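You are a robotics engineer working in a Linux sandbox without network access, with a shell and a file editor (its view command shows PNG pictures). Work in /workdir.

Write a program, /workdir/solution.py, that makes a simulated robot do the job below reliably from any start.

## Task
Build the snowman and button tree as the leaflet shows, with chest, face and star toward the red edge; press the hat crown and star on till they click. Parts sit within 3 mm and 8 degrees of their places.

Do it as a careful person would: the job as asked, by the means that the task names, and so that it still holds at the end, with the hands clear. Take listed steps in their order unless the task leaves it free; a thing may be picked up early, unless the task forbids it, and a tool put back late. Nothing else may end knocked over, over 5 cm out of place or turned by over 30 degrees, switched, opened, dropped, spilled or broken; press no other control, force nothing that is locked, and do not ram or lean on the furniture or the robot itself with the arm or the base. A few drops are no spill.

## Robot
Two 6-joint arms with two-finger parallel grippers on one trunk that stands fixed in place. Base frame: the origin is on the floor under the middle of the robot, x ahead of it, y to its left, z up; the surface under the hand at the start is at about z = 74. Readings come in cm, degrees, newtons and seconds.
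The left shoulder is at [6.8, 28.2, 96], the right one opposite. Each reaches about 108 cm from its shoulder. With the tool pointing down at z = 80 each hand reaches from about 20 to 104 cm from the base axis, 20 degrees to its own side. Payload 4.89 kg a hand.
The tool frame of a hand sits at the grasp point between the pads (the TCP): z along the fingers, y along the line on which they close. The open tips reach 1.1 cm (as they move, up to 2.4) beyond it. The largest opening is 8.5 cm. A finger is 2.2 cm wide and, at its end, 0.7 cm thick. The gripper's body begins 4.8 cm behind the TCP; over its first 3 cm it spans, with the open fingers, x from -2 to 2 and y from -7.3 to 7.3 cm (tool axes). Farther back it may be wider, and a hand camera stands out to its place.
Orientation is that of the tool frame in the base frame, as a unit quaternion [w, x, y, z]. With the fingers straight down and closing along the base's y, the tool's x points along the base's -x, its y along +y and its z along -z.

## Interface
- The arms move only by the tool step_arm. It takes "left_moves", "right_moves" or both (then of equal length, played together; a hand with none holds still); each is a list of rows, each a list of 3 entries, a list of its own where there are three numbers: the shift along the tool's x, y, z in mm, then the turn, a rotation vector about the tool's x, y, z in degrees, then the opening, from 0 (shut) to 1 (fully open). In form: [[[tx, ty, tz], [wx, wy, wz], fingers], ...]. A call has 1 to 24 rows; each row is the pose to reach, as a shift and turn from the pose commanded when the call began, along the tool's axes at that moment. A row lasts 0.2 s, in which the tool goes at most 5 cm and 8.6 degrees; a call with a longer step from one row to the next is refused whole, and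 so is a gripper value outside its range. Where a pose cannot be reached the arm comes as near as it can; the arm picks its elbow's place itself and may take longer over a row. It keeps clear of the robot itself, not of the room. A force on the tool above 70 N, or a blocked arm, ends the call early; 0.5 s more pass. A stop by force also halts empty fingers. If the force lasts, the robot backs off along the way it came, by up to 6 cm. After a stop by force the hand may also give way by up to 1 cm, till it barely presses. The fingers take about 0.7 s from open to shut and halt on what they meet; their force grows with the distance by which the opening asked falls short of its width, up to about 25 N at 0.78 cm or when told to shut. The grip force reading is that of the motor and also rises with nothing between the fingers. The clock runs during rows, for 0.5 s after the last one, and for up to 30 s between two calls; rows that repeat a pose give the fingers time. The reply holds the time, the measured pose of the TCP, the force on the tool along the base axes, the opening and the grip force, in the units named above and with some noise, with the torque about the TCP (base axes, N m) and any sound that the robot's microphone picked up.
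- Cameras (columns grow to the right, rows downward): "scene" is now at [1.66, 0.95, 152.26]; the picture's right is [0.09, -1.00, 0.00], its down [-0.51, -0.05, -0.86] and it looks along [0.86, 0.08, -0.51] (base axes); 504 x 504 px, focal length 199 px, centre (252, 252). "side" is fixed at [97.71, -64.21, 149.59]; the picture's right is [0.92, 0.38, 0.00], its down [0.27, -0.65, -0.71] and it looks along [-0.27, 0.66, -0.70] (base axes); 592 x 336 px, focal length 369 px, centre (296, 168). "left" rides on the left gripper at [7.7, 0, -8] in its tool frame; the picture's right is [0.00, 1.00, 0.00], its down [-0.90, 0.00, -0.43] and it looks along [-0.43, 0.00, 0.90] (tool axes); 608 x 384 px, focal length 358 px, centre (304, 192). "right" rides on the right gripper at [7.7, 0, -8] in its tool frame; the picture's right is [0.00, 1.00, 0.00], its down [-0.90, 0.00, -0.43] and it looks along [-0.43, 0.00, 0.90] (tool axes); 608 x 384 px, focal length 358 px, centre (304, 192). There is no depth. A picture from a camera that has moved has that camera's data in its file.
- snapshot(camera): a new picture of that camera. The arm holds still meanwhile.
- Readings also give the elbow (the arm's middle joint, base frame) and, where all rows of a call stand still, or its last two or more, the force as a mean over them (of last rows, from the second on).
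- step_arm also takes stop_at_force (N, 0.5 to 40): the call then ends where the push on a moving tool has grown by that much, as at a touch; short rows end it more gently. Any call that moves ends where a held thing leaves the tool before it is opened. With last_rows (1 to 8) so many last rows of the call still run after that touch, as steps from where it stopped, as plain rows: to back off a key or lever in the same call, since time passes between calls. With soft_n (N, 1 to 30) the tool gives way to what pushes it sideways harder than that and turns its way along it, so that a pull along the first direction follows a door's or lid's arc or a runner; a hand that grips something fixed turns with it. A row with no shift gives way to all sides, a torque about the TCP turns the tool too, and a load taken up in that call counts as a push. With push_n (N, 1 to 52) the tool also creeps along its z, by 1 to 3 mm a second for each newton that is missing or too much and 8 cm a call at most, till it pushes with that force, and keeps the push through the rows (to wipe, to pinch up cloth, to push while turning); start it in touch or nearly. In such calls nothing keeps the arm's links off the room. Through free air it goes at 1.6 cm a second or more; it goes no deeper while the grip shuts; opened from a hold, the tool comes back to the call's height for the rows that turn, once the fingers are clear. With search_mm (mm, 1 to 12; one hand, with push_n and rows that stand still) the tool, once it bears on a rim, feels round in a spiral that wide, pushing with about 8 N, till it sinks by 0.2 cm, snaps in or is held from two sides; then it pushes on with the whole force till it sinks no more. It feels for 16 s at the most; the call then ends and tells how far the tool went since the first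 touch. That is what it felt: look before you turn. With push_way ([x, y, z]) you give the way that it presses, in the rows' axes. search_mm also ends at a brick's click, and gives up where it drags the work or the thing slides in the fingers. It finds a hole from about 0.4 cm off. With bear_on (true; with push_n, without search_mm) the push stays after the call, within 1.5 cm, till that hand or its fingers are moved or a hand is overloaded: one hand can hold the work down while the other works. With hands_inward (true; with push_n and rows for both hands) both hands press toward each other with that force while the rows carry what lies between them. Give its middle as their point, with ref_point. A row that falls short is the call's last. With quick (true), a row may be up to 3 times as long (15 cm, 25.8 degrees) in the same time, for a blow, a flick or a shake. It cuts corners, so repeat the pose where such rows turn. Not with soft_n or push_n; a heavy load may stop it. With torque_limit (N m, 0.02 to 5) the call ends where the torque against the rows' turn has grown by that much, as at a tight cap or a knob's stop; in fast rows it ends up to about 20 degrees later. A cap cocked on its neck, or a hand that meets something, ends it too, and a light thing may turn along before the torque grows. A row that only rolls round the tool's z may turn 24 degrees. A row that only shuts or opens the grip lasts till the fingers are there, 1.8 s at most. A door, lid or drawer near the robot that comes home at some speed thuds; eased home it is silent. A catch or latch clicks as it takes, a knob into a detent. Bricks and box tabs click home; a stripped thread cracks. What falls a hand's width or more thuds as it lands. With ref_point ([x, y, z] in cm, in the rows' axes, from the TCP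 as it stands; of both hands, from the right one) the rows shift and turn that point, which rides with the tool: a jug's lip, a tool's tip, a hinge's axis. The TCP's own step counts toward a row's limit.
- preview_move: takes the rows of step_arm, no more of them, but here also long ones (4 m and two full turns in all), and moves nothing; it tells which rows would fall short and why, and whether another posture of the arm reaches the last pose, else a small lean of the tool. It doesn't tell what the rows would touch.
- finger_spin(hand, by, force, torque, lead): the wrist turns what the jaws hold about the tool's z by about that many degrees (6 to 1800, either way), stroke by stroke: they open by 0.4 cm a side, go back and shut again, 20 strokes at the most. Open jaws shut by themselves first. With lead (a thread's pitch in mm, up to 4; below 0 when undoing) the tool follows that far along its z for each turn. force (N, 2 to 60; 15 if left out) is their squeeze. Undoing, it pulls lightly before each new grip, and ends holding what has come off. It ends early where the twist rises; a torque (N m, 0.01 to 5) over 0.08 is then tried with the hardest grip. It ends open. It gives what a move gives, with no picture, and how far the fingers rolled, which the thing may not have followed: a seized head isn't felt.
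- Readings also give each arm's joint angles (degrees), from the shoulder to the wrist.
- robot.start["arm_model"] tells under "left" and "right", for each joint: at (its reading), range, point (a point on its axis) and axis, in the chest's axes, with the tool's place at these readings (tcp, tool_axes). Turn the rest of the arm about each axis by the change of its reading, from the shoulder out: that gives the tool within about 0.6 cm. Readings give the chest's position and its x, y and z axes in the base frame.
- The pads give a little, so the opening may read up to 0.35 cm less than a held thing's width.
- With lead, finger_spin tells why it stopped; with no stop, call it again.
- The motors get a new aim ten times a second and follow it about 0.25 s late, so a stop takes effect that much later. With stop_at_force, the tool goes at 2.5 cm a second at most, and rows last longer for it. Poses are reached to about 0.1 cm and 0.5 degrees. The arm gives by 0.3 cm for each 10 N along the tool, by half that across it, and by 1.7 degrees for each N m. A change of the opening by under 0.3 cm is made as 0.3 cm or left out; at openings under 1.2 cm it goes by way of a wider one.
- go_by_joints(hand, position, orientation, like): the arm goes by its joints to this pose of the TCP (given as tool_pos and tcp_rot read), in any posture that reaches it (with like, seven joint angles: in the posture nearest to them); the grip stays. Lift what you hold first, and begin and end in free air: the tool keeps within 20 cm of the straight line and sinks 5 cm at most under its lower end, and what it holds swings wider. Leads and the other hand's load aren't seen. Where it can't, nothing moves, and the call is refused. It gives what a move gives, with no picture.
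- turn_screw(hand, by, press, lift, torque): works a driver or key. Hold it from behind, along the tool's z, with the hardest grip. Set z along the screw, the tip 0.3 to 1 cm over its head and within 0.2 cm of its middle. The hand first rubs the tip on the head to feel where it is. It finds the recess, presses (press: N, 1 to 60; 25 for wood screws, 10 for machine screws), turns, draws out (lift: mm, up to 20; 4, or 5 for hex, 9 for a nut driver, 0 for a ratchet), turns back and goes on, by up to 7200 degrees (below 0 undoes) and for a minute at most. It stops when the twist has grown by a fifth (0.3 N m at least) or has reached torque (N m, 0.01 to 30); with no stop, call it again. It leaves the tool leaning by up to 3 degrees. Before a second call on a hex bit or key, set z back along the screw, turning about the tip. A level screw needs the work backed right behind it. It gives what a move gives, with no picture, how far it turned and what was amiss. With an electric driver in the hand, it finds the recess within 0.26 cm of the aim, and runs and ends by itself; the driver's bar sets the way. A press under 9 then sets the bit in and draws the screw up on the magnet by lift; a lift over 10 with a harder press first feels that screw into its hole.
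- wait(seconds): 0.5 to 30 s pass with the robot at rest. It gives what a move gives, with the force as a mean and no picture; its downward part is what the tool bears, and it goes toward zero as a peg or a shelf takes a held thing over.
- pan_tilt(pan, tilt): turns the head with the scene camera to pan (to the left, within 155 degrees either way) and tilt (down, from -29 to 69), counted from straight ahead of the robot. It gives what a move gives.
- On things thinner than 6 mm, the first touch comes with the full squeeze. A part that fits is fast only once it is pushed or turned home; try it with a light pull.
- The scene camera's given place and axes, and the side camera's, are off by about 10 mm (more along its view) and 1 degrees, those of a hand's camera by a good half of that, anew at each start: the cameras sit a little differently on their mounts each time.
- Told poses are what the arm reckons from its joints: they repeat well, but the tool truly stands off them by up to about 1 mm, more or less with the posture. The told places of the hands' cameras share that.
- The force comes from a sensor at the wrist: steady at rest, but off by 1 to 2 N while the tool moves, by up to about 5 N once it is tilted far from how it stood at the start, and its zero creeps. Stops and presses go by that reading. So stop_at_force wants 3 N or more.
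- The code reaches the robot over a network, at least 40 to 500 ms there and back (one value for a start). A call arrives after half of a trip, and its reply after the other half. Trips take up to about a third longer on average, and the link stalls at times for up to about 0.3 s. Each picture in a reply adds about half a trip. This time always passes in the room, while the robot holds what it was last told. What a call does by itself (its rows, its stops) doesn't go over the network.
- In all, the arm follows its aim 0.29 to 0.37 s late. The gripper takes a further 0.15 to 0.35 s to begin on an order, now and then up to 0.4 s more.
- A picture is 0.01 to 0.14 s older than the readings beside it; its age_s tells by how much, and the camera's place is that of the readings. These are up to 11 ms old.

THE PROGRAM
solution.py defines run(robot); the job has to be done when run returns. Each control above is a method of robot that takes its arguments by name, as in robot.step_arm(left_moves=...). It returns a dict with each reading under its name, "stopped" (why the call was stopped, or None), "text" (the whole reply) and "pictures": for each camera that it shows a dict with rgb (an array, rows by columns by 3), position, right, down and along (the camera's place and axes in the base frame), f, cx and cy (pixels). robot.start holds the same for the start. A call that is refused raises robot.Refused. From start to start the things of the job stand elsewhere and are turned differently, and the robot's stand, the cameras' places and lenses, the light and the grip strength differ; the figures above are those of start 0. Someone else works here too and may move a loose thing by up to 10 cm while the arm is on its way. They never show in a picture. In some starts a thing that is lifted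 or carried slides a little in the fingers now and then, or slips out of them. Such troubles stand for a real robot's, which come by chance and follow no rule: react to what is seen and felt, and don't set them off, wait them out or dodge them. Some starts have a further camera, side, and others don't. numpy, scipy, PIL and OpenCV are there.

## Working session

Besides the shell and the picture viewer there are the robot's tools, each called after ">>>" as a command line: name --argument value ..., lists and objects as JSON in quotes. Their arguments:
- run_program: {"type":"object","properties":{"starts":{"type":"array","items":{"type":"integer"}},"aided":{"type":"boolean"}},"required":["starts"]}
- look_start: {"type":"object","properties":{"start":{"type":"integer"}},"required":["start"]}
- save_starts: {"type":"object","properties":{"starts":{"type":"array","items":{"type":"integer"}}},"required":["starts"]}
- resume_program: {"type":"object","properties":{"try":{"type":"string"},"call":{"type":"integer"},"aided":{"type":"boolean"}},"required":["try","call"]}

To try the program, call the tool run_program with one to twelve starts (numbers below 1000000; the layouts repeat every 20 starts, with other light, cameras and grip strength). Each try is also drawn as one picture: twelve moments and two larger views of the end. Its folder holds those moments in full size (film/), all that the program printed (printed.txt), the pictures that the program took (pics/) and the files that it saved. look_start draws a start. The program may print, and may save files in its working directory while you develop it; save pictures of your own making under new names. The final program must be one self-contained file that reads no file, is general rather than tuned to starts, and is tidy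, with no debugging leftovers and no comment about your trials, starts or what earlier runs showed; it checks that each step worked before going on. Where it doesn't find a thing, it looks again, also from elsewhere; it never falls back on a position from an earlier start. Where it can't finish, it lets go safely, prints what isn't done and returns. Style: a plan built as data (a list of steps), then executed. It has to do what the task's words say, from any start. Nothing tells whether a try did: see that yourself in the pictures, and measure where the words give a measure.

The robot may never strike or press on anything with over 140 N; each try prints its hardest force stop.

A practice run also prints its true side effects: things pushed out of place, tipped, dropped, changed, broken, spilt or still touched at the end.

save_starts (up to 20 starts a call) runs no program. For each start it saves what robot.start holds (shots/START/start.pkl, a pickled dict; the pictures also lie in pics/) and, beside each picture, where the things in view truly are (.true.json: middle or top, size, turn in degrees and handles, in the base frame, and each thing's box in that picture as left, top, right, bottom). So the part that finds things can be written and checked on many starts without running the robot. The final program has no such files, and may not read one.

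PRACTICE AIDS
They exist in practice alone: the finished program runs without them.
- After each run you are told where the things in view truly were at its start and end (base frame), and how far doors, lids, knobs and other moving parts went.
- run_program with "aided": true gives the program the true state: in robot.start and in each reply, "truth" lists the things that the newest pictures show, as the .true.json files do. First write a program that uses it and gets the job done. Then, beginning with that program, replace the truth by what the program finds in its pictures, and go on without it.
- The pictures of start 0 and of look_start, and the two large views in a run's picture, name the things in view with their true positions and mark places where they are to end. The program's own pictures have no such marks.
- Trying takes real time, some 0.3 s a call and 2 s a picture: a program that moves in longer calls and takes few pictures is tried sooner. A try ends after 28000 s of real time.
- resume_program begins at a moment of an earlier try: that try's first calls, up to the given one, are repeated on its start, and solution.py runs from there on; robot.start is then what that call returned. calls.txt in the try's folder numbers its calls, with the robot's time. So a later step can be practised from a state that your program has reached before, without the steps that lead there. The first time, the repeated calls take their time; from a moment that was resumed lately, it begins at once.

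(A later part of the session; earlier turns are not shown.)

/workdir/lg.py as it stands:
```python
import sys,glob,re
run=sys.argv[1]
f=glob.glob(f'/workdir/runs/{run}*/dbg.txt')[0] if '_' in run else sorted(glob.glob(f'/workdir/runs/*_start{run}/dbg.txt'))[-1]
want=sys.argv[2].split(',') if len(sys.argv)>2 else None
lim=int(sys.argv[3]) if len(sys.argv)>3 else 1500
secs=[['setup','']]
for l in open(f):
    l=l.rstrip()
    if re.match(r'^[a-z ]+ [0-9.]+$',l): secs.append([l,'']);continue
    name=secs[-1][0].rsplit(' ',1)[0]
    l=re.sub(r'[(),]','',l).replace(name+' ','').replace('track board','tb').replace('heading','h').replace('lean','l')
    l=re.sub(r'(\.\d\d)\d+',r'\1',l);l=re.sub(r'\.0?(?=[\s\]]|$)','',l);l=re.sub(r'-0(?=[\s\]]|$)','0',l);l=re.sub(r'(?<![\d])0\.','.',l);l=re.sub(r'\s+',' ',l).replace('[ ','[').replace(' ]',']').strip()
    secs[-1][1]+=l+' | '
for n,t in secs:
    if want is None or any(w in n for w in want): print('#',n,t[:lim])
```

View /workdir/v/a.png

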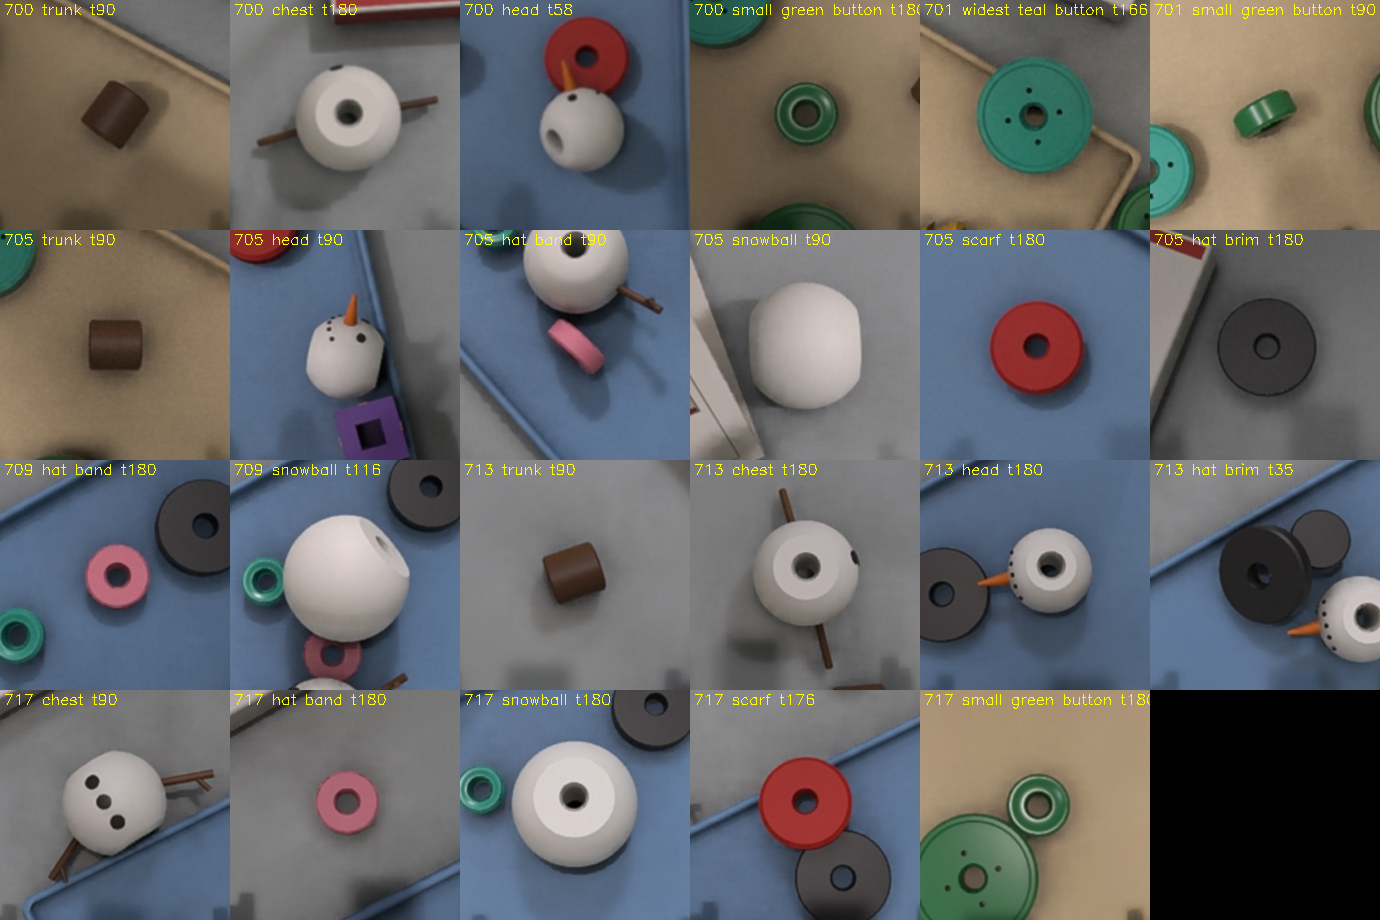

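>>> run_program --starts '[806,812,814,809,800,803,804,805,807,810,811,819]'

```text
start 806: the program ran to its end; ended at 710 s after 323 calls; force stops 0; side effects: none; picture: runs/026_start806/film.png
truly, at the start (base frame, cm): snow board middle [59.5, 3.4, 82.6], turned 63.0 degrees; large snowball middle [59.5, 29.8, 76.7], turned -90.0 degrees; snowman chest middle [68.7, 29.8, 76.3], turned -90.0 degrees; scarf ring middle [50.3, 38.3, 75.0], turned -90.0 degrees; snowman head middle [49.7, 21.3, 76.0], turned -90.0 degrees; hat brim middle [59.5, 21.3, 74.9], turned -90.0 degrees; hat band middle [69.8, 39.6, 74.9], turned 40.0 degrees; tree trunk middle [59.2, -16.3, 75.6], turned -92.0 degrees; widest green tree button middle [59.0, -24.8, 75.0], turned -92.0 degrees; widest teal tree button middle [50.0, -16.0, 75.0], turned -92.0 degrees; large green tree button middle [76.2, -16.7, 74.5], turned -81.0 degrees; large teal tree button middle [49.5, -33.0, 75.0], turned -92.0 degrees; medium green tree button middle [68.1, -25.1, 75.0], turned -92.0 degrees; medium teal tree button middle [58.7, -33.3, 75.0], turned -92.0 degrees; small green tree button middle [49.8, -24.5, 75.0], turned -92.0 degrees; small teal tree button middle [72.4, 19.4, 75.0], turned -161.0 degrees
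truly, at the end (base frame, cm): snow board middle [59.5, 3.5, 82.6], turned 65.0 degrees; large snowball middle [56.1, -1.0, 78.2], turned -114.0 degrees; snowman chest middle [56.1, -1.0, 82.2], turned 65.0 degrees; scarf ring middle [56.1, -1.0, 84.6], turned -141.0 degrees; snowman head middle [56.6, -1.3, 86.6], turned 65.0 degrees; hat brim middle [56.1, -1.0, 88.5], turned -105.0 degrees; hat band middle [56.1, -1.0, 89.4], turned -25.0 degrees; tree trunk middle [60.9, 9.1, 77.1], turned -55.0 degrees; widest green tree button middle [60.8, 9.1, 78.7], turned -63.0 degrees; widest teal tree button middle [60.8, 9.1, 79.8], turned -66.0 degrees; large green tree button middle [60.8, 9.2, 80.9], turned -56.0 degrees; large teal tree button middle [60.9, 9.1, 82.0], turned -37.0 degrees; medium green tree button middle [68.1, -25.1, 75.0], turned -92.0 degrees; medium teal tree button middle [58.7, -33.3, 75.0], turned -92.0 degrees; small green tree button middle [49.8, -24.5, 75.0], turned -92.0 degrees; small teal tree button middle [72.4, 19.3, 75.0], turned -161.0 degrees
medium green button: the fingers did not get down to the medium green button; trying again (t 582.7 call 265)
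medium green button: the fingers did not get down to the medium green button; trying again (t 598.6 call 272)
medium green button: the fingers did not get down to the medium green button; trying again (t 610.7 call 278)
medium green button: the fingers did not get down to the medium green button; trying again (t 622.7 call 284)
medium green button: the fingers did not get down to the medium green button; trying again (t 639.1 call 291)
medium green button: the fingers did not get down to the medium green button; trying again (t 652.3 call 297)
medium green button: the fingers did not get down to the medium green button; trying again (t 664.3 call 303)
medium green button: the fingers did not get down to the medium green button; trying again (t 680.4 call 310)
medium green button: the fingers did not get down to the medium green button; trying again (t 692.8 call 316)
medium green button: the fingers did not get down to the medium green button; trying again (t 705.0 call 322)
Stopped because the medium green button is not in its place. Not in place: medium green button, medium teal button, small green button, small teal button, star. (t 705.0 call 322)

start 812: the program ran to its end; ended at 733 s after 377 calls; force stops 0; side effects: none; picture: runs/026_start812/film.png
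truly, at the start (base frame, cm): snow board middle [56.4, -2.2, 82.6], turned 5.0 degrees; large snowball middle [53.7, 24.7, 76.7], turned -93.0 degrees; snowman chest middle [62.9, 24.3, 76.3], turned -93.0 degrees; scarf ring middle [44.9, 33.6, 75.0], turned -93.0 degrees; snowman head middle [43.5, 16.6, 76.0], turned -93.0 degrees; hat brim middle [53.4, 16.2, 74.9], turned -93.0 degrees; hat band middle [63.3, 32.8, 74.9], turned -93.0 degrees; tree trunk middle [53.8, -19.9, 75.6], turned -99.0 degrees; widest green tree button middle [52.5, -28.3, 75.0], turned -99.0 degrees; widest teal tree button middle [44.7, -18.5, 75.0], turned -99.0 degrees; large green tree button middle [73.4, -14.6, 74.5], turned -135.0 degrees; large teal tree button middle [42.0, -35.3, 75.0], turned -99.0 degrees; medium green tree button middle [72.9, -24.6, 74.5], turned -171.0 degrees; medium teal tree button middle [51.1, -36.7, 75.0], turned -99.0 degrees; small green tree button middle [43.4, -26.9, 75.0], turned -99.0 degrees; small teal tree button middle [64.9, 12.6, 75.0], turned -120.0 degrees
truly, at the end (base frame, cm): snow board middle [56.8, -2.1, 82.6], turned 4.0 degrees; large snowball middle [51.2, -1.3, 78.2], turned -109.0 degrees; snowman chest middle [51.2, -1.3, 82.2], turned 4.0 degrees; scarf ring middle [51.1, -1.3, 84.6], turned -148.0 degrees; snowman head middle [51.1, -2.0, 86.6], turned 3.0 degrees; hat brim middle [51.1, -1.3, 88.5], turned -108.0 degrees; hat band middle [51.1, -1.3, 89.4], turned -88.0 degrees; tree trunk middle [62.2, -0.6, 77.1], turned -88.0 degrees; widest green tree button middle [62.3, -0.5, 78.7], turned -105.0 degrees; widest teal tree button middle [62.3, -0.6, 79.8], turned -107.0 degrees; large green tree button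 middle [73.4, -14.6, 74.5], turned -135.0 degrees; large teal tree button middle [42.0, -35.3, 75.0], turned -99.0 degrees; medium green tree button middle [72.9, -24.6, 74.5], turned -171.0 degrees; medium teal tree button middle [51.1, -36.7, 75.0], turned -99.0 degrees; small green tree button middle [43.4, -26.9, 75.0], turned -99.0 degrees; small teal tree button middle [64.7, 12.4, 75.0], turned -120.0 degrees
gift: the gift is no longer under the fingers; trying again (t 176.6 call 74)
gift: the gift stuck 0.5 cm above its place; trying again (t 236.0 call 109)
gift: the gift stuck 0.5 cm above its place; trying again (t 267.7 call 132)
widest green button: the fingers did not get down to the widest green button; trying again (t 550.5 call 278)
widest green button: the fingers did not get down to the widest green button; trying again (t 558.6 call 284)
large green button: the fingers did not get down to the large green button; trying again (t 626.3 call 320)
large green button: the fingers did not get down to the large green button; trying again (t 637.0 call 326)
large green button: the fingers did not get down to the large green button; trying again (t 645.6 call 332)
large green button: the fingers did not get down to the large green button; trying again (t 656.6 call 338)
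large green button: the fingers did not get down to the large green button; trying again (t 670.4 call 345)
large green button: the fingers did not get down to the large green button; trying again (t 684.4 call 352)
large green button: the fingers did not get down to the large green button; trying again (t 693.7 call 358)
large green button: the fingers did not get down to the large green button; trying again (t 704.8 call 364)
large green button: the fingers did not get down to the large green button; trying again (t 715.9 call 370)
large green button: the fingers did not get down to the large green button; trying again (t 728.6 call 376)
Stopped because the large green button is not in its place. Not in place: large green button, large teal button, medium green button, medium teal button, small green button, small teal button, star. (t 728.6 call 376)

start 814: the program ran to its end; ended at 843 s after 370 calls; force stops 0; side effects: none; picture: runs/026_start814/film.png
truly, at the start (base frame, cm): snow board middle [55.7, -1.2, 82.6], turned 25.0 degrees; large snowball middle [55.5, 23.9, 76.7], turned -91.0 degrees; snowman chest middle [64.7, 23.8, 76.3], turned -91.0 degrees; scarf ring middle [46.4, 32.5, 75.0], turned -91.0 degrees; snowman head middle [45.6, 15.5, 76.0], turned -91.0 degrees; hat brim middle [55.4, 15.4, 74.9], turned -91.0 degrees; hat band middle [64.8, 32.3, 74.9], turned -91.0 degrees; tree trunk middle [53.2, -19.9, 75.6], turned -94.0 degrees; widest green tree button middle [52.6, -28.4, 75.0], turned -94.0 degrees; widest teal tree button middle [44.0, -19.3, 75.0], turned -94.0 degrees; large green tree button middle [76.9, -14.3, 74.5], turned 7.0 degrees; large teal tree button middle [42.9, -36.3, 75.0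], turned -94.0 degrees; medium green tree button middle [64.0, -39.4, 75.0], turned -5.0 degrees; medium teal tree button middle [52.1, -36.9, 75.0], turned -94.0 degrees; small green tree button middle [43.4, -27.8, 75.0], turned -94.0 degrees; small teal tree button middle [67.9, 12.4, 75.0], turned -62.0 degrees
truly, at the end (base frame, cm): snow board middle [55.6, -1.1, 82.6], turned 27.0 degrees; large snowball middle [50.0, -2.5, 78.2], turned -91.0 degrees; snowman chest middle [50.0, -2.6, 82.2], turned 27.0 degrees; scarf ring middle [50.0, -2.6, 84.6], turned -95.0 degrees; snowman head middle [50.3, -3.2, 86.6], turned 27.0 degrees; hat brim middle [50.0, -2.5, 88.5], turned -114.0 degrees; hat band middle [50.0, -2.5, 89.4], turned -102.0 degrees; tree trunk middle [59.9, 2.5, 77.1], turned -59.0 degrees; widest green tree button middle [60.0, 2.5, 78.7], turned -77.0 degrees; widest teal tree button middle [59.9, 2.5, 79.8], turned -98.0 degrees; large green tree button middle [60.0, 2.6, 80.9], turned 43.0 degrees; large teal tree button middle [59.9, 2.5, 82.0], turned -87.0 degrees; medium green tree button middle [59.9, 2.5, 83.1], turned -2.0 degrees; medium teal tree button middle [60.0, 2.5, 84.2], turned -27.0 degrees; small green tree button middle [60.0, 2.5, 85.3], turned -37.0 degrees; small teal tree button middle [59.9, 2.5, 86.4], turned -74.0 degrees
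The snowman and the tree are built. (t 838.9 call 369)

start 809: the program ran to its end; ended at 707 s after 345 calls; force stops 0; side effects: none; picture: runs/026_start809/film.png
truly, at the start (base frame, cm): snow board middle [62.3, -1.5, 82.6], turned 8.0 degrees; large snowball middle [65.0, 28.0, 76.7], turned -89.0 degrees; snowman chest middle [74.7, 26.2, 76.3], turned 9.0 degrees; scarf ring middle [55.6, 36.3, 75.0], turned -89.0 degrees; snowman head middle [55.3, 19.3, 76.0], turned -89.0 degrees; hat brim middle [65.1, 19.5, 74.9], turned -89.0 degrees; hat band middle [77.4, 34.1, 74.9], turned 96.0 degrees; tree trunk middle [63.6, -24.3, 75.6], turned -91.0 degrees; widest green tree button middle [63.3, -32.8, 75.0], turned -91.0 degrees; widest teal tree button middle [54.4, -24.1, 75.0], turned -91.0 degrees; large green tree button middle [72.8, -24.6, 75.0], turned -91.0 degrees; large teal tree button middle [53.9, -41.1, 75.0], turned -91.0 degrees; medium green tree button middle [81.6, -22.1, 74.5], turned 178.0 degrees; medium teal tree button middle [63.1, -41.3, 75.0], turned -91.0 degrees; small green tree button middle [54.1, -32.6, 75.0], turned -91.0 degrees; small teal tree button middle [74.3, 19.6, 75.0], turned -89.0 degrees
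truly, at the end (base frame, cm): snow board middle [62.2, -1.4, 82.6], turned 10.0 degrees; large snowball middle [56.4, -1.2, 78.2], turned -91.0 degrees; snowman chest middle [56.4, -1.3, 82.2], turned 9.0 degrees; scarf ring middle [56.4, -1.2, 84.6], turned -113.0 degrees; snowman head middle [56.5, -1.9, 86.6], turned 9.0 degrees; hat brim middle [56.4, -1.2, 88.5], turned -109.0 degrees; hat band middle [56.4, -1.2, 89.4], turned 42.0 degrees; tree trunk middle [67.4, 0.7, 77.1], turned -82.0 degrees; widest green tree button middle [67.4, 0.8, 78.7], turned -72.0 degrees; widest teal tree button middle [67.4, 0.7, 79.8], turned -92.0 degrees; large green tree button middle [67.4, 0.7, 80.9], turned -82.0 degrees; large teal tree button middle [67.4, 0.7, 82.0], turned -81.0 degrees; medium green tree button middle [67.4, 0.7, 83.1], turned -154.0 degrees; medium teal tree button middle [67.4, 0.7, 84.2], turned -60.0 degrees; small green tree button middle [67.4, 0.7, 85.3], turned -84.0 degrees; small teal tree button middle [67.4, 0.7, 86.4], turned -116.0 degrees
The snowman and the tree are built. (t 700.1 call 343)

start 800: the program ran to its end; ended at 869 s after 416 calls; force stops 0; side effects: none; picture: runs/026_start800/film.png
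truly, at the start (base frame, cm): snow board middle [82.3, -0.4, 82.6], turned -176.0 degrees; large snowball middle [74.5, 29.8, 76.7], turned -90.0 degrees; snowman chest middle [83.7, 29.8, 76.3], turned -90.0 degrees; scarf ring middle [65.3, 38.3, 75.0], turned -90.0 degrees; snowman head middle [64.6, 21.3, 76.0], turned -90.0 degrees; hat brim middle [74.5, 21.3, 74.9], turned -90.0 degrees; hat band middle [85.3, 37.7, 74.9], turned -47.0 degrees; tree trunk middle [74.5, -15.7, 75.6], turned -90.0 degrees; widest green tree button middle [74.5, -24.2, 75.0], turned -90.0 degrees; widest teal tree button middle [65.3, -15.7, 75.0], turned -90.0 degrees; large green tree button middle [84.2, -28.1, 75.0], turned -119.0 degrees; large teal tree button middle [65.3, -32.7, 75.0], turned -90.0 degrees; medium green tree button middle [90.9, -18.1, 74.5], turned -116.0 degrees; medium teal tree button middle [74.5, -32.7, 75.0], turned -90.0 degrees; small green tree button middle [65.3, -24.2, 75.0], turned -90.0 degrees; small teal tree button middle [85.9, 18.5, 75.0], turned 20.0 degrees
truly, at the end (base frame, cm): snow board middle [82.4, -0.4, 82.6], turned -177.0 degrees; large snowball middle [88.1, -1.2, 78.2], turned -86.0 degrees; snowman chest middle [88.1, -1.3, 82.2], turned -177.0 degrees; scarf ring middle [88.1, -1.3, 84.6], turned -167.0 degrees; snowman head middle [88.0, -0.6, 86.6], turned -177.0 degrees; hat brim middle [88.1, -1.2, 88.5], turned -78.0 degrees; hat band middle [88.1, -1.3, 89.4], turned -73.0 degrees; tree trunk middle [76.9, -2.0, 77.1], turned -88.0 degrees; widest green tree button middle [76.9, -1.8, 78.7], turned -77.0 degrees; widest teal tree button middle [76.9, -1.8, 79.8], turned -93.0 degrees; large green tree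 button middle [76.9, -1.8, 80.9], turned -85.0 degrees; large teal tree button middle [76.9, -1.8, 82.0], turned -88.0 degrees; medium green tree button middle [76.9, -1.8, 83.1], turned -92.0 degrees; medium teal tree button middle [76.9, -1.8, 84.2], turned -66.0 degrees; small green tree button middle [76.9, -1.9, 85.3], turned -89.0 degrees; small teal tree button middle [77.0, -1.9, 86.4], turned 2.0 degrees
star: the star stuck 2.0 cm above its place; trying again (t 796.2 call 372)
star: the star stuck 2.0 cm above its place; trying again (t 824.7 call 393)
The snowman and the tree are built. (t 862.7 call 415)

start 803: the program ran to its end; ended at 829 s after 400 calls; force stops 0; side effects: none; picture: runs/026_start803/film.png
truly, at the start (base frame, cm): snow board middle [73.9, 2.5, 82.6], turned 133.0 degrees; large snowball middle [74.2, 31.0, 76.7], turned -90.0 degrees; snowman chest middle [83.4, 31.0, 76.3], turned -90.0 degrees; scarf ring middle [65.0, 39.5, 75.0], turned -90.0 degrees; snowman head middle [64.3, 22.5, 76.0], turned -90.0 degrees; hat brim middle [74.1, 22.5, 74.9], turned -90.0 degrees; hat band middle [83.4, 39.5, 74.9], turned -90.0 degrees; tree trunk middle [73.2, -18.8, 75.6], turned -98.0 degrees; widest green tree button middle [72.0, -27.2, 75.0], turned -98.0 degrees; widest teal tree button middle [64.0, -17.6, 75.0], turned -98.0 degrees; large green tree button middle [102.7, -22.3, 74.5], turned -46.0 degrees; large teal tree button middle [61.8, -34.4, 75.0], turned -98.0 degrees; medium green tree button middle [94.7, -9.1, 74.5], turned 176.0 degrees; medium teal tree button middle [70.9, -35.7, 75.0], turned -98.0 degrees; small green tree button middle [62.9, -26.0, 75.0], turned -98.0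 degrees; small teal tree button middle [88.8, 14.8, 74.5], turned 113.0 degrees
truly, at the end (base frame, cm): snow board middle [74.2, 2.6, 82.6], turned 133.0 degrees; large snowball middle [77.1, -2.2, 78.2], turned -81.0 degrees; snowman chest middle [77.1, -2.3, 82.2], turned 133.0 degrees; scarf ring middle [77.1, -2.2, 84.6], turned -167.0 degrees; snowman head middle [77.7, -1.8, 86.6], turned 133.0 degrees; hat brim middle [77.2, -2.2, 88.5], turned -127.0 degrees; hat band middle [77.2, -2.2, 89.4], turned -141.0 degrees; tree trunk middle [69.6, 6.0, 77.1], turned -65.0 degrees; widest green tree button middle [69.6, 5.9, 78.7], turned -65.0 degrees; widest teal tree button middle [69.6, 5.9, 79.8], turned -75.0 degrees; large green tree button middle [69.6, 6.0, 80.9], turned -63.0 degrees; large teal tree button middle [69.6, 5.9, 82.0], turned -54.0 degrees; medium green tree button middle [69.6, 6.0, 83.1], turned -141.0 degrees; medium teal tree button middle [69.5, 5.9, 84.2], turned -78.0 degrees; small green tree button middle [69.6, 5.9, 85.3], turned -81.0 degrees; small teal tree button middle [69.5, 5.9, 86.4], turned 125.0 degrees
medium green button: the fingers did not get down to the medium green button; trying again (t 530.6 call 258)
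small teal button: the fingers did not get down to the small teal button; trying again (t 636.3 call 311)
small teal button: the fingers did not get down to the small teal button; trying again (t 646.9 call 317)
small teal button: the fingers did not get down to the small teal button; trying again (t 657.3 call 323)
small teal button: the fingers did not get down to the small teal button; trying again (t 675.1 call 330)
small teal button: the fingers did not get down to the small teal button; trying again (t 685.8 call 336)
The snowman and the tree are built. (t 824.6 call 399)

start 804: the program ran to its end; ended at 705 s after 342 calls; force stops 0; side effects: none; picture: runs/026_start804/film.png
truly, at the start (base frame, cm): snow board middle [59.4, -4.8, 82.6], turned -169.0 degrees; large snowball middle [54.7, 23.5, 76.7], turned -86.0 degrees; snowman chest middle [63.9, 24.1, 76.3], turned -86.0 degrees; scarf ring middle [45.0, 31.3, 75.0], turned -86.0 degrees; snowman head middle [45.5, 14.3, 76.0], turned -86.0 degrees; hat brim middle [55.4, 15.0, 74.9], turned -86.0 degrees; hat band middle [63.1, 31.3, 74.9], turned 24.0 degrees; tree trunk middle [53.9, -21.8, 75.6], turned -98.0 degrees; widest green tree button middle [52.6, -30.2, 75.0], turned -98.0 degrees; widest teal tree button middle [44.8, -20.5, 75.0], turned -98.0 degrees; large green tree button middle [63.5, -31.8, 75.0], turned -11.0 degrees; large teal tree button middle [42.3, -37.3, 75.0], turned -98.0 degrees; medium green tree button middle [82.4, -20.5, 74.5], turned 69.0 degrees; medium teal tree button middle [51.4, -38.6, 75.0], turned -98.0 degrees; small green tree button middle [43.5, -28.9, 75.0], turned -98.0 degrees; small teal tree button middle [65.7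, 14.2, 75.0], turned -49.0 degrees
truly, at the end (base frame, cm): snow board middle [59.5, -4.9, 82.6], turned -169.0 degrees; large snowball middle [65.2, -5.1, 78.2], turned -93.0 degrees; snowman chest middle [65.2, -5.1, 82.2], turned -168.0 degrees; scarf ring middle [65.3, -5.1, 84.6], turned -136.0 degrees; snowman head middle [65.1, -4.4, 86.6], turned -169.0 degrees; hat brim middle [65.3, -5.1, 88.5], turned -115.0 degrees; hat band middle [65.3, -5.1, 89.4], turned -25.0 degrees; tree trunk middle [54.3, -7.1, 77.1], turned -68.0 degrees; widest green tree button middle [54.2, -7.2, 78.7], turned -97.0 degrees; widest teal tree button middle [54.2, -7.2, 79.8], turned -88.0 degrees; large green tree button middle [54.2, -7.2, 80.9], turned 20.0 degrees; large teal tree button middle [54.3, -7.2, 82.0], turned -57.0 degrees; medium green tree button middle [54.2, -7.2, 83.1], turned 61.0 degrees; medium teal tree button middle [54.2, -7.2, 84.2], turned -87.0 degrees; small green tree button middle [54.2, -7.2, 85.3], turned -47.0 degrees; small teal tree button middle [54.2, -7.2, 86.4], turned -99.0 degrees
The snowman and the tree are built. (t 701.5 call 341)

start 805: the program ran to its end; ended at 688 s after 347 calls; force stops 0; side effects: none; picture: runs/026_start805/film.png
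truly, at the start (base frame, cm): snow board middle [62.4, 3.4, 82.6], turned -51.0 degrees; large snowball middle [64.3, 32.0, 76.7], turned -93.0 degrees; snowman chest middle [74.4, 31.1, 76.3], turned -56.0 degrees; scarf ring middle [55.5, 40.9, 75.0], turned -93.0 degrees; snowman head middle [54.0, 24.0, 76.0], turned -93.0 degrees; hat brim middle [63.9, 23.5, 74.9], turned -93.0 degrees; hat band middle [73.9, 40.0, 74.9], turned -93.0 degrees; tree trunk middle [64.5, -15.7, 75.6], turned -90.0 degrees; widest green tree button middle [64.5, -24.2, 75.0], turned -90.0 degrees; widest teal tree button middle [55.3, -15.7, 75.0], turned -90.0 degrees; large green tree button middle [74.6, -23.1, 75.0], turned 173.0 degrees; large teal tree button middle [55.3, -32.7, 75.0], turned -90.0 degrees; medium green tree button middle [85.3, -22.1, 74.5], turned 144.0 degrees; medium teal tree button middle [64.5, -32.7, 75.0], turned -90.0 degrees; small green tree button middle [55.3, -24.2, 75.0], turned -90.0 degrees; small teal tree button middle [73.1, 23.1, 75.0], turned -93.0 degrees
truly, at the end (base frame, cm): snow board middle [62.3, 3.6, 82.6], turned -49.0 degrees; large snowball middle [59.5, 8.5, 78.2], turned -80.0 degrees; snowman chest middle [59.5, 8.5, 82.2], turned -48.0 degrees; scarf ring middle [59.5, 8.6, 84.6], turned -100.0 degrees; snowman head middle [59.0, 8.1, 86.6], turned -49.0 degrees; hat brim middle [59.4, 8.6, 88.5], turned -101.0 degrees; hat band middle [59.4, 8.6, 89.4], turned -110.0 degrees; tree trunk middle [66.9, 0.2, 77.1], turned -70.0 degrees; widest green tree button middle [66.9, 0.3, 78.7], turned -79.0 degrees; widest teal tree button middle [66.9, 0.2, 79.8], turned -90.0 degrees; large green tree button middle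 [66.8, 0.2, 80.9], turned 174.0 degrees; large teal tree button middle [66.9, 0.2, 82.0], turned -87.0 degrees; medium green tree button middle [66.8, 0.2, 83.1], turned 176.0 degrees; medium teal tree button middle [66.9, 0.2, 84.2], turned -69.0 degrees; small green tree button middle [66.9, 0.2, 85.3], turned -87.0 degrees; small teal tree button middle [66.9, 0.2, 86.4], turned -116.0 degrees
medium teal button: the fingers did not get down to the medium teal button; trying again (t 549.3 call 272)
star: the fingers did not get down to the star; trying again (t 649.7 call 325)
The snowman and the tree are built. (t 684.0 call 346)

start 807: the program ran to its end; ended at 678 s after 341 calls; force stops 0; side effects: none; picture: runs/026_start807/film.png
truly, at the start (base frame, cm): snow board middle [66.6, 2.1, 82.6], turned -91.0 degrees; large snowball middle [59.4, 30.3, 76.7], turned -96.0 degrees; snowman chest middle [68.5, 29.3, 76.3], turned -96.0 degrees; scarf ring middle [51.1, 39.8, 75.0], turned -96.0 degrees; snowman head middle [48.7, 22.9, 76.0], turned -96.0 degrees; hat brim middle [58.5, 21.9, 74.9], turned -96.0 degrees; hat band middle [71.2, 37.0, 74.9], turned 172.0 degrees; tree trunk middle [59.5, -15.7, 75.6], turned -90.0 degrees; widest green tree button middle [59.5, -24.2, 75.0], turned -90.0 degrees; widest teal tree button middle [50.3, -15.7, 75.0], turned -90.0 degrees; large green tree button middle [84.8, -13.7, 74.5], turned -34.0 degrees; large teal tree button middle [50.3, -32.7, 75.0], turned -90.0 degrees; medium green tree button middle [68.1, -26.7, 75.0], turned 92.0 degrees; medium teal tree button middle [59.5, -32.7, 75.0], turned -90.0 degrees; small green tree button middle [50.3, -24.2, 75.0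], turned -90.0 degrees; small teal tree button middle [68.3, 19.1, 75.0], turned 25.0 degrees
truly, at the end (base frame, cm): snow board middle [66.7, 2.2, 82.6], turned -90.0 degrees; large snowball middle [67.9, 7.8, 78.2], turned -114.0 degrees; snowman chest middle [67.8, 7.9, 82.2], turned -90.0 degrees; scarf ring middle [67.8, 7.9, 84.6], turned -146.0 degrees; snowman head middle [67.1, 7.9, 86.6], turned -90.0 degrees; hat brim middle [67.8, 7.9, 88.5], turned -85.0 degrees; hat band middle [67.9, 7.8, 89.4], turned 143.0 degrees; tree trunk middle [67.8, -3.4, 77.1], turned -89.0 degrees; widest green tree button middle [67.9, -3.3, 78.7], turned -80.0 degrees; widest teal tree button middle [67.9, -3.3, 79.8], turned -99.0 degrees; large green tree button middle [67.9, -3.3, 80.9], turned -4.0 degrees; large teal tree button middle [67.9, -3.3, 82.0], turned -91.0 degrees; medium green tree button middle [67.9, -3.3, 83.1], turned 111.0 degrees; medium teal tree button middle [67.9, -3.3, 84.2], turned -79.0 degrees; small green tree button middle [67.9, -3.3, 85.3], turned -99.0 degrees; small teal tree button middle [67.9, -3.4, 86.4], turned 16.0 degrees
The snowman and the tree are built. (t 673.9 call 340)

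start 810: the program ran to its end; ended at 960 s after 452 calls; force stops 8, the hardest at 95 N; side effects: snow star is still touched; snow band does not stay where it was left; snow button7 does not stay where it was left; snow gift does not stay where it was left; snow belly does not stay where it was left; snow button4 does not stay where it was left; picture: runs/026_start810/film.png
truly, at the start (base frame, cm): snow board middle [78.7, 2.2, 82.6], turned 0.0 degrees; large snowball middle [72.6, 31.0, 76.7], turned -98.0 degrees; snowman chest middle [84.1, 31.2, 76.3], turned -141.0 degrees; scarf ring middle [64.7, 40.7, 75.0], turned -98.0 degrees; snowman head middle [61.6, 24.0, 76.0], turned -98.0 degrees; hat brim middle [71.4, 22.6, 74.9], turned -98.0 degrees; hat band middle [83.6, 39.2, 74.9], turned -83.0 degrees; tree trunk middle [71.4, -14.0, 75.6], turned -78.0 degrees; widest green tree button middle [73.2, -22.3, 75.0], turned -78.0 degrees; widest teal tree button middle [62.4, -16.0, 75.0], turned -78.0 degrees; large green tree button middle [83.4, -18.4, 75.0], turned 16.0 degrees; large teal tree button middle [66.0, -32.6, 75.0], turned -78.0 degrees; medium green tree button middle [83.5, -26.3, 75.0], turned -85.0 degrees; medium teal tree button middle [75.0, -30.6, 75.0], turned -78.0 degrees; small green tree button middle [64.2, -24.3, 75.0], turned -78.0 degrees; small teal tree button middle [83.8, 19.1, 75.0], turned -98.0 degrees
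truly, at the end (base frame, cm): snow board middle [40.5, -30.5, 105.0], turned -179.0 degrees; large snowball middle [47.3, -31.3, 102.5], turned 73.0 degrees; snowman chest middle [46.0, -31.5, 106.4], turned -171.0 degrees; scarf ring middle [45.2, -31.6, 108.6], turned 20.0 degrees; snowman head middle [44.6, -31.0, 110.5], turned -175.0 degrees; hat brim middle [44.0, -31.8, 112.3], turned 72.0 degrees; hat band middle [43.7, -31.8, 113.2], turned 63.0 degrees; tree trunk middle [37.0, -31.5, 98.0], turned 82.0 degrees; widest green tree button middle [36.4, -31.6, 99.5], turned 140.0 degrees; widest teal tree button middle [36.1, -31.7, 100.6], turned 120.0 degrees; large green tree button middle [35.7, -31.7, 101.6], turned -175.0 degrees; large teal tree button middle [35.4, -31.8, 102.7], turned 90.0 degrees; medium green tree button middle [35.0, -31.8, 103.7], turned 91.0 degrees; medium teal tree button middle [34.7, -31.9, 104.7], turned 89.0 degrees; small green tree button middle [34.4, -31.9, 105.8], turned 66.0 degrees; small teal tree button middle [34.0, -32.0, 106.8], turned 106.0 degrees
star: the right arm fell short; trying again (t 851.0 call 382)
star: the star stuck 2.4 cm above its place; trying again (t 891.2 call 409)
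star: the star stuck 2.2 cm above its place; trying again (t 920.6 call 430)
star: the right arm stopped in row 14 (right hand): the force on the tool passed its limit at 95 N (the readings are from after the stop); trying again (t 926.9 call 433)
star: the right arm stopped in row 8 (right hand): the force on the tool passed its limit at 88 N (the readings are from after the stop); trying again (t 932.2 call 436)
star: the right arm stopped in row 6 (right hand): the force on the tool passed its limit at 82 N (the readings are from after the stop); trying again (t 937.1 call 439)
star: the right arm stopped in row 6 (right hand): the force on the tool passed its limit at 81 N (the readings are from after the stop); trying again (t 941.7 call 442)
star: the right arm stopped in row 9 (right hand): the force on the tool passed its limit at 78 N (the readings are from after the stop); trying again (t 947.3 call 445)
star: the right arm stopped in row 2 (right hand): the force on the tool passed its limit at 84 N (the readings are from after the stop); trying again (t 948.5 call 446)
star: the right arm stopped in row 5 (right hand): the force on the tool passed its limit at 76 N (the readings are from after the stop); trying again (t 953.0 call 449)
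Stopped because the star is not in its place. Not in place: star. (t 953.0 call 449)
While clearing up: the right arm stopped in row 4 (right hand): the force on the tool passed its limit at 87 N (the readings are from after the stop) (t 956.0 call 451)

start 811: the program ran to its end; ended at 790 s after 363 calls; force stops 0; side effects: none; picture: runs/026_start811/film.png
truly, at the start (base frame, cm): snow board middle [72.9, 3.9, 82.6], turned -161.0 degrees; large snowball middle [69.2, 30.1, 76.7], turned -87.0 degrees; snowman chest middle [79.8, 30.5, 76.3], turned -87.0 degrees; scarf ring middle [59.6, 38.1, 75.0], turned -87.0 degrees; snowman head middle [59.9, 21.1, 76.0], turned -87.0 degrees; hat brim middle [69.7, 21.6, 74.9], turned -87.0 degrees; hat band middle [78.0, 39.1, 74.9], turned -87.0 degrees; tree trunk middle [69.5, -15.7, 75.6], turned -90.0 degrees; widest green tree button middle [69.5, -24.2, 75.0], turned -90.0 degrees; widest teal tree button middle [60.3, -15.7, 75.0], turned -90.0 degrees; large green tree button middle [92.5, -15.0, 74.5], turned 82.0 degrees; large teal tree button middle [60.3, -32.7, 75.0], turned -90.0 degrees; medium green tree button middle [81.0, -14.0, 75.0], turned 126.0 degrees; medium teal tree button middle [69.5, -32.7, 75.0], turned -90.0 degrees; small green tree button middle [60.3, -24.2, 75.0], turned -90.0 degrees; small teal tree button middle [80.1, 20.1, 75.0], turned 147.0 degrees
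truly, at the end (base frame, cm): snow board middle [72.9, 3.9, 82.6], turned -161.0 degrees; large snowball middle [78.5, 4.6, 78.2], turned -85.0 degrees; snowman chest middle [78.5, 4.7, 82.2], turned -160.0 degrees; scarf ring middle [78.6, 4.7, 84.6], turned -139.0 degrees; snowman head middle [78.3, 5.3, 86.6], turned -161.0 degrees; hat brim middle [78.5, 4.7, 88.5], turned -119.0 degrees; hat band middle [78.5, 4.7, 89.4], turned -134.0 degrees; tree trunk middle [67.9, 1.0, 77.1], turned -71.0 degrees; widest green tree button middle [67.9, 1.0, 78.7], turned -72.0 degrees; widest teal tree button middle [68.0, 0.9, 79.8], turned -88.0 degrees; large green tree button middle [67.9, 1.0, 80.9], turned 121.0 degrees; large teal tree button middle [67.9, 1.0, 82.0], turned -70.0 degrees; medium green tree button middle [68.0, 1.0, 83.1], turned 155.0 degrees; medium teal tree button middle [68.0, 1.0, 84.2], turned -71.0 degrees; small green tree button middle [68.0, 1.0, 85.3], turned -81.0 degrees; small teal tree button middle [67.9, 0.9, 86.4], turned 115.0 degrees
The snowman and the tree are built. (t 786.0 call 362)

start 819: the program ran to its end; ended at 944 s after 400 calls; force stops 0; side effects: none; picture: runs/026_start819/film.png
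truly, at the start (base frame, cm): snow board middle [72.6, -1.0, 82.6], turned -9.0 degrees; large snowball middle [69.5, 24.8, 76.7], turned -90.0 degrees; snowman chest middle [78.7, 24.8, 76.3], turned -90.0 degrees; scarf ring middle [60.3, 33.3, 75.0], turned -90.0 degrees; snowman head middle [59.6, 16.3, 76.0], turned -90.0 degrees; hat brim middle [69.5, 16.3, 74.9], turned -90.0 degrees; hat band middle [78.7, 33.3, 74.9], turned -90.0 degrees; tree trunk middle [68.6, -23.9, 75.6], turned -94.0 degrees; widest green tree button middle [67.9, -32.3, 75.0], turned -94.0 degrees; widest teal tree button middle [59.4, -23.2, 75.0], turned -94.0 degrees; large green tree button middle [77.8, -24.6, 75.0], turned -94.0 degrees; large teal tree button middle [58.1, -40.1, 75.0], turned -94.0 degrees; medium green tree button middle [86.4, -31.6, 74.5], turned -37.0 degrees; medium teal tree button middle [67.3, -40.8, 75.0], turned -94.0 degrees; small green tree button middle [58.8, -31.6, 75.0], turned -94.0 degrees; small teal tree button middle [77.8, 15.0, 75.0], turned 87.0 degrees
truly, at the end (base frame, cm): snow board middle [72.6, -0.9, 82.6], turned -9.0 degrees; large snowball middle [67.2, 1.1, 78.2], turned -122.0 degrees; snowman chest middle [67.2, 1.0, 82.2], turned -9.0 degrees; scarf ring middle [67.1, 1.1, 84.6], turned -165.0 degrees; snowman head middle [67.0, 0.5, 86.6], turned -9.0 degrees; hat brim middle [67.2, 1.1, 88.5], turned -100.0 degrees; hat band middle [67.3, 1.2, 89.4], turned -120.0 degrees; tree trunk middle [78.3, -0.5, 77.1], turned -104.0 degrees; widest green tree button middle [78.3, -0.5, 78.7], turned -93.0 degrees; widest teal tree button middle [78.3, -0.5, 79.8], turned -84.0 degrees; large green tree button middle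 [78.2, -0.5, 80.9], turned -103.0 degrees; large teal tree button middle [78.2, -0.6, 82.0], turned -112.0 degrees; medium green tree button middle [78.3, -0.5, 83.1], turned -7.0 degrees; medium teal tree button middle [78.2, -0.5, 84.2], turned -73.0 degrees; small green tree button middle [78.2, -0.6, 85.3], turned -111.0 degrees; small teal tree button middle [78.3, -0.6, 86.4], turned 88.0 degrees
widest teal button: the fingers shut to 0.0 cm instead of on the widest teal button; trying again (t 461.3 call 211)
small teal button: the fingers did not get down to the small teal button; trying again (t 673.6 call 313)
star: the right arm fell short; trying again (t 726.9 call 334)
The snowman and the tree are built. (t 938.1 call 399)
```

```bash
cd /workdir; grep -h "   off" runs/026_*/dbg.txt | cut -c1-150 | sed 's/stopped in row/row/; s/(right hand)//' | awk '{print substr($0,1,70), $(NF-2),$(NF-1),$NF}' | sort | uniq -c | sort -rn | head -30; sed -n '/^26[2-5] /p' runs/026_start806/moves.txt | cut -c1-520;  python lg.py 026_start810 star 3800
```

```text
      1    off fell short [0.31 0.07 1.19] [0.31 0.07 1.19]
      1    off None [0.19 0.15 0.08] [0.19 0.15 0.08]
      1    off None [0.19 0.11 0.13] [0.19 0.11 0.13]
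      1    off None [0.09 0.28 0.27] [0.09 0.28 0.27]
      1    off None [0.09 0.24 0.26] [0.09 0.24 0.26]
      1    off None [0.09 0.23 0.27] [0.09 0.23 0.27]
      1    off None [0.09 0.21 0.21] [0.09 0.21 0.21]
      1    off None [0.09 0.18 0.23] [0.09 0.18 0.23]
      1    off None [0.08 0.25 0.21] [0.08 0.25 0.21]
      1    off None [0.08 0.23 0.24] [0.08 0.23 0.24]
      1    off None [0.08 0.2  0.26] [0.08 0.2 0.26]
      1    off None [0.06 0.22 0.24] [0.06 0.22 0.24]
      1    off None [0.04 0.26 0.24] [0.04 0.26 0.24]
      1    off None [0.02 0.3  0.01] [0.02 0.3 0.01]
      1    off None [0.01 0.06 0.29] [0.01 0.06 0.29]
      1    off None [-0.06  0.07  0.27] [-0.06 0.07 0.27]
      1    off None [-0.05  0.27  0.05] [-0.05 0.27 0.05]
      1    off None [-0.05  0.1   0.27] [-0.05 0.1 0.27]
      1    off None [-0.05  0.07  0.27] [-0.05 0.07 0.27]
      1    off None [-0.04  0.04  0.25] [-0.04 0.04 0.25]
      1    off None [-0.03  0.26 -0.04] [-0.03 0.26 -0.04]
      1    off None [-0.03  0.26 -0.02] [-0.03 0.26 -0.02]
      1    off None [-0.02  0.29 -0.02] [-0.02 0.29 -0.02]
      1    off None [-0.02  0.28 -0.02] [-0.02 0.28 -0.02]
      1    off None [-0.02  0.26 -0.03] [-0.02 0.26 -0.03]
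      1    off None [-0.01  0.28 -0.01] [-0.01 0.28 -0.01]
      1    off None [-0.01  0.23 -0.1 ] 0.23 -0.1 ]
      1    off None [ 0.14 -0.21  0.58] 0.14 -0.21 0.58]
      1    off None [ 0.03  0.29 -0.05] 0.03 0.29 -0.05]
      1    off None [ 0.01  0.3  -0.04] 0.01 0.3 -0.04]
262 578.8 right 4 [14.0, 0.0, 51.0] 0.62 [68.04, -24.36, 79.36] 5.24 [-2.8, 0.0, -1.3] [15.5, 41.2, 0.0, 93.6, 131.3, 122.5, -83.7] ["right joints allow a turn about the tool's z of: [250.0, -90.0]"]
264 581.2 right 6 [-13.0, -0.0, 19.0] 0.62 [68.08, -24.34, 77.05] 5.24 [-2.0, -0.1, -0.4] [15.5, 43.4, 0.0, 93.9, 133.8, 122.5, -83.7] ["right joints allow a turn about the tool's z of: [250.0, -90.0]"]
265 582.7 right 3 [33.0, -0.0, -50.0] 0.62 [68.03, -24.35, 83.1] 5.24 [-2.6, -1.0, -1.0] [15.5, 37.7, 0.0, 92.9, 127.2, 122.5, -83.7] ["right joints allow a turn about the tool's z of: [250.0, -90.0]"]
# star 728.8 sight .9 [92.81 -22.62 74.93] -43.1 93.2 [-.1 .02 -.01] | take right cost 6 h 177 l -1 4.5 6.1 | pregrip .71 107 [-.06 .06 .19] | gap 4.52 [-.1 -.1 0] | put down [71 -13.9 75.4] -30 95 .03 | sight .9 [71.12 -13.88 75.52] -31.1 95.6 [.1 .06 .07] | take right cost .3 h -121 l 46 4 5.6 | pregrip .93 102 [.01 -.01 -.03] | gap 4 [1.1 2 -2.1] | put down [65.2 -20.7 74.5] 0 0 0 | sight .74 [65.31 -20.53 74.47] -.8 0 [.13 .13 0] | take right cost .1 h -1 l 33 1.2 2.8 | pregrip .93 53 [0 -.03 0] | gap 1.2 [1.5 -.9 .9] | in hand .99 21 [.04 .01 0 0 0 0] .98 21 [.03 0 0 0 0 0] | tb .99 131 [-.04 -.07 .04] | tip 1 8 [.01 -.02] | place h -178 l 33 short 0 cost 0 | down False left .26 of 1.4 [.82 .37 4.7] lag [0 .03] | press 12 False .18 [-.8 -.4 10.5] | press 20 False .17 [-1.4 -.3 14.8] | press 28 False .16 [-3.7 -.9 18.2] | heard: snap t 846 call 379 | press 38 True .08 [-4.8 -3.6 20.8] | stopped: fell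 short [84.08 3.64 97.05] [.5 .6 -1.5] 2.44 | star: the right arm fell short; trying again | sight .75 [84.48 3.68 86.97] 1.5 0 [0 .05 0] | take right cost 0 h -178 l 33 1.2 2.8 | pregrip .79 52 [-.01 -.04 0] | gap 1.2 [-.1 -.3 -1.1] | in hand .59 21 [-.01 .01 0 0 0 0] .59 21 [-.01 0 0 0 0 0] | tb .84 136 [.38 -.7 -2.58] | tip .13 9 [-.01 0] | place h -180 l 33 short 0 cost 0 | down True left 2.58 of 1.4 [-.9 .2 -3.1] lag [-.04 .03] | feel [-2.5 -.6 -.5] | down True left 2.58 of 1.4 [-.2 -.9 -1.9] lag [-.04 .03] | feel [-1.4 -1.9 1] | down True left 2.56 of 1.4 [.5 -.6 -3.2] lag [-.04 .03] | feel [-1.4 .2 1] | down True left 2.53 of 1.4 [.3 -.2 -3.5] lag [-.04 .03] | feel [-2.1 1.3 .1] | down True left 2.42 of 1.4 [.1 -.5 -3.8] lag [-.04 .03] | feel [-1.5 -.9 -.6] | star: the stuck 2.4 cm above its place; trying again | in hand .63 21 [0 -.04 0 0 0 0] .52 16 [.21 0 0 0 0 0] | tb .7 140 [.39 -.75 -1.87] | tip .2 9 [-.01 0] | place h -182 l 33 short 0 cost 0 | down True left 2.56 of 1.4 [-.39 -.31 -2] lag [-.1 .04] | feel [-1.95 -1.56 1] | down True left 2.49 of 1.4 [-.61 .38 -.8] lag [-.1 .04] | feel [-.57 2.18 -.1] | down True left 2.43 of 1.4 [1.18 .54 -3.2] lag [-.1 .04] | feel [-.47 -.82 .3] | down True left 2.37 of 1.4 [.18 .61 -2.6] lag [-.1 .04] | feel [-1.52 .55 -.2] | down True left 2.24 of 1.4 [1.28 .64 -3.5] lag [-.1 .04] | feel [-.64 1.18 -.1] | star: the stuck 2.2 cm above its place; trying again | put down [71.2 -16.2 74.5] -30 0 0 | blocked at [70.83 -15.8 91.96] [20 31 99 155 116 -136] | stopped: stopped in row 14 right hand: the force on the tool passed its limit at 95 N the readin [70.87 -15.99 96.78] [.4 .4 -5.6] 1.2 | star: the right arm stopped in row 14 right hand: the force on the tool passed its limit at 95 N the readings are from after the stop; trying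 again | put down [66.7 -28.2 74.5] -120 0 0 | blocked at [70.86 -21.14 92.01] [15 32 86 121 115 -93] | stopped: stopped in row 8 right hand: the force on the tool passed its limit at 88 N the reading [70.87 -18.81 92.27] [.1 .4 -4] 1.2 | star: the right arm stopped in row 8 right hand: the force on the tool passed its limit at 88 N the readings are from after the stop; trying again | put down [66.7 -28.2 74.5] -150 0 0 | blocked at [71.49 -20.77 92.05] [14 33 83 117 112 -87] | stopped: stopped in row 6 right hand: the force on the tool passed its limit at 82 N the reading [70.86 -19.65 91.83] [4.7 -9.7 47.4] 1.76 | star: the right arm stopped in row 6 right hand: the force on the tool passed its limit at 82 N the readings are from after the stop; trying again | put down [66.7 -28.2 74.5] 180 0 0 | heard: pop t 939 call 440 | blocked at [71.07 -20.69 90.18] [13 33 85 118 107 -84] | stopped: stopped in row 6 right hand: the force on the tool passed its limit at 81 N the reading [70.95 -20.17 90.23] [1.8 -2.5 6.7] 1.76 | star: the right arm stopped in row 6 right hand: the fo
```

```bash
cd /workdir && grep -H "short\|cannot\|near\|limit" runs/026_*/moves.txt | grep -v start810.*force | sed 's/runs.026_start//; s/.moves.txt//; s/"right joints allow[^"]*"//; s/"left joints allow[^"]*"//' | cut -c1-420 | head -20; sed -n '/^38[0-2] /p' runs/026_start810/moves.txt | cut -c1-330;  sed -n '/^25[5-8] /p' runs/026_start803/moves.txt | cut -c1-330; sed -n '/^33[1-4] /p' runs/026_start819/moves.txt | cut -c1-330; sed -n '/^20[7-9] /p' runs/026_start819/moves.txt | cut -c1-330
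```

```text
380 847.2 right 2 [0.0, -0.0, 1.0] 0.0 [83.9, 3.6, 92.08] 1.2 [-4.8, -4.3, 22.1] [25.1, 51.2, 0.0, 62.4, 145.1, 102.5, -160.6] ["right joints allow a turn about the tool's z of: [330.0, -10.0]"]
381 849.5 right 1 [-0.0, 0.0, 0.0] 0.28 [83.89, 3.59, 92.08] 2.44 [0.1, 0.7, -1.0] [25.1, 51.1, 0.0, 62.7, 145.4, 102.5, -160.6] ["right joints allow a turn about the tool's z of: [330.0, -10.0]"]
382 851.0 right 3 [36.0, -0.0, -54.0] 0.28 [84.08, 3.64, 97.05] 2.44 [0.5, 0.6, -1.5] [25.0, 48.8, 0.0, 58.7, 138.1, 102.1, -160.5] ["right joints allow a turn about the tool's z of: [330.0, -10.0]"]
255 527.1 right 4 [8.0, -2.0, 48.0] 0.62 [94.2, -8.93, 78.83] 5.28 [-5.0, -0.6, -2.1] [17.2, 68.2, 0.0, 47.7, 143.0, 109.2, -147.3] ["right joints allow a turn about the tool's z of: [320.0, -20.0]"]
257 529.3 right 6 [-13.0, 0.0, 19.0] 0.62 [94.38, -9.07, 77.16] 5.28 [-4.4, -0.2, -1.8] [17.1, 69.9, 0.0, 47.3, 144.8, 109.2, -147.4] ["right joints allow a turn about the tool's z of: [320.0, -20.0]", 'the right forearm leant on something, up to 21 N']
258 530.6 right 3 [33.0, 0.0, -50.0] 0.62 [94.22, -8.97, 82.48] 5.28 [-4.5, -1.4, -2.5] [17.2, 65.5, 0.0, 47.6, 140.1, 109.2, -147.4] ["right joints allow a turn about the tool's z of: [320.0, -20.0]", 'the right forearm leant on something, up to 21 N']
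331 720.7 right 14 [-414.0, 59.0, -23.0] 1.0 [73.63, -26.04, 109.37] 8.53 [-1.0, 0.3, 0.0] [5.3, 18.4, 0.0, 82.5, 119.0, 99.1, -102.2] ["right joints allow a turn about the tool's z of: [270.0, -70.0]", 'hardest press of base, trunk or arm so far: 47 N']
332 724.3 right 14 [-121.0, -122.0, 306.0] 1.0 [91.74, -14.81, 81.5] 8.53 [-0.7, -0.4, -0.4] [12.7, 58.6, 0.0, 63.9, 152.0, 103.6, -158.1] ["right joints allow a turn about the tool's z of: [330.0, -10.0]", 'hardest press of base, trunk or arm so far: 47 N']
333 725.6 right 2 [8.0, -1.0, -10.0] 1.0 [91.93, -14.7, 82.72] 8.53 [-0.9, 0.0, -0.7] [12.8, 57.9, 0.0, 63.9, 152.2, 103.9, -158.1] ["right joints allow a turn about the tool's z of: [330.0, -10.0]", 'hardest press of base, trunk or arm so far: 47 N']
334 726.9 right 2 [19.0, -0.0, -30.0] 1.0 [91.87, -14.66, 86.28] 8.53 [-0.4, 0.2, -0.6] [12.8, 55.1, 0.0, 63.5, 149.1, 103.9, -158.1] ["right joints allow a turn about the tool's z of: [330.0, -10.0]", 'hardest press of base, trunk or arm so far: 47 N']
208 455.6 right 6 [-13.0, 0.0, 19.0] 0.77 [59.66, -23.43, 77.04] 6.62 [1.7, -0.7, -1.2] [-3.0, 38.2, 0.0, 96.2, 107.0, 70.8, 32.3] ["right joints allow a turn about the tool's z of: [140.0, -200.0]"]
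209 457.9 right 1 [0.0, 0.0, -0.0] 0.0 [59.67, -23.44, 77.09] 0.0 [1.9, -1.0, 0.0] [-3.0, 38.2, 0.0, 96.2, 107.0, 70.8, 32.3] ["right joints allow a turn about the tool's z of: [140.0, -200.0]"]
```

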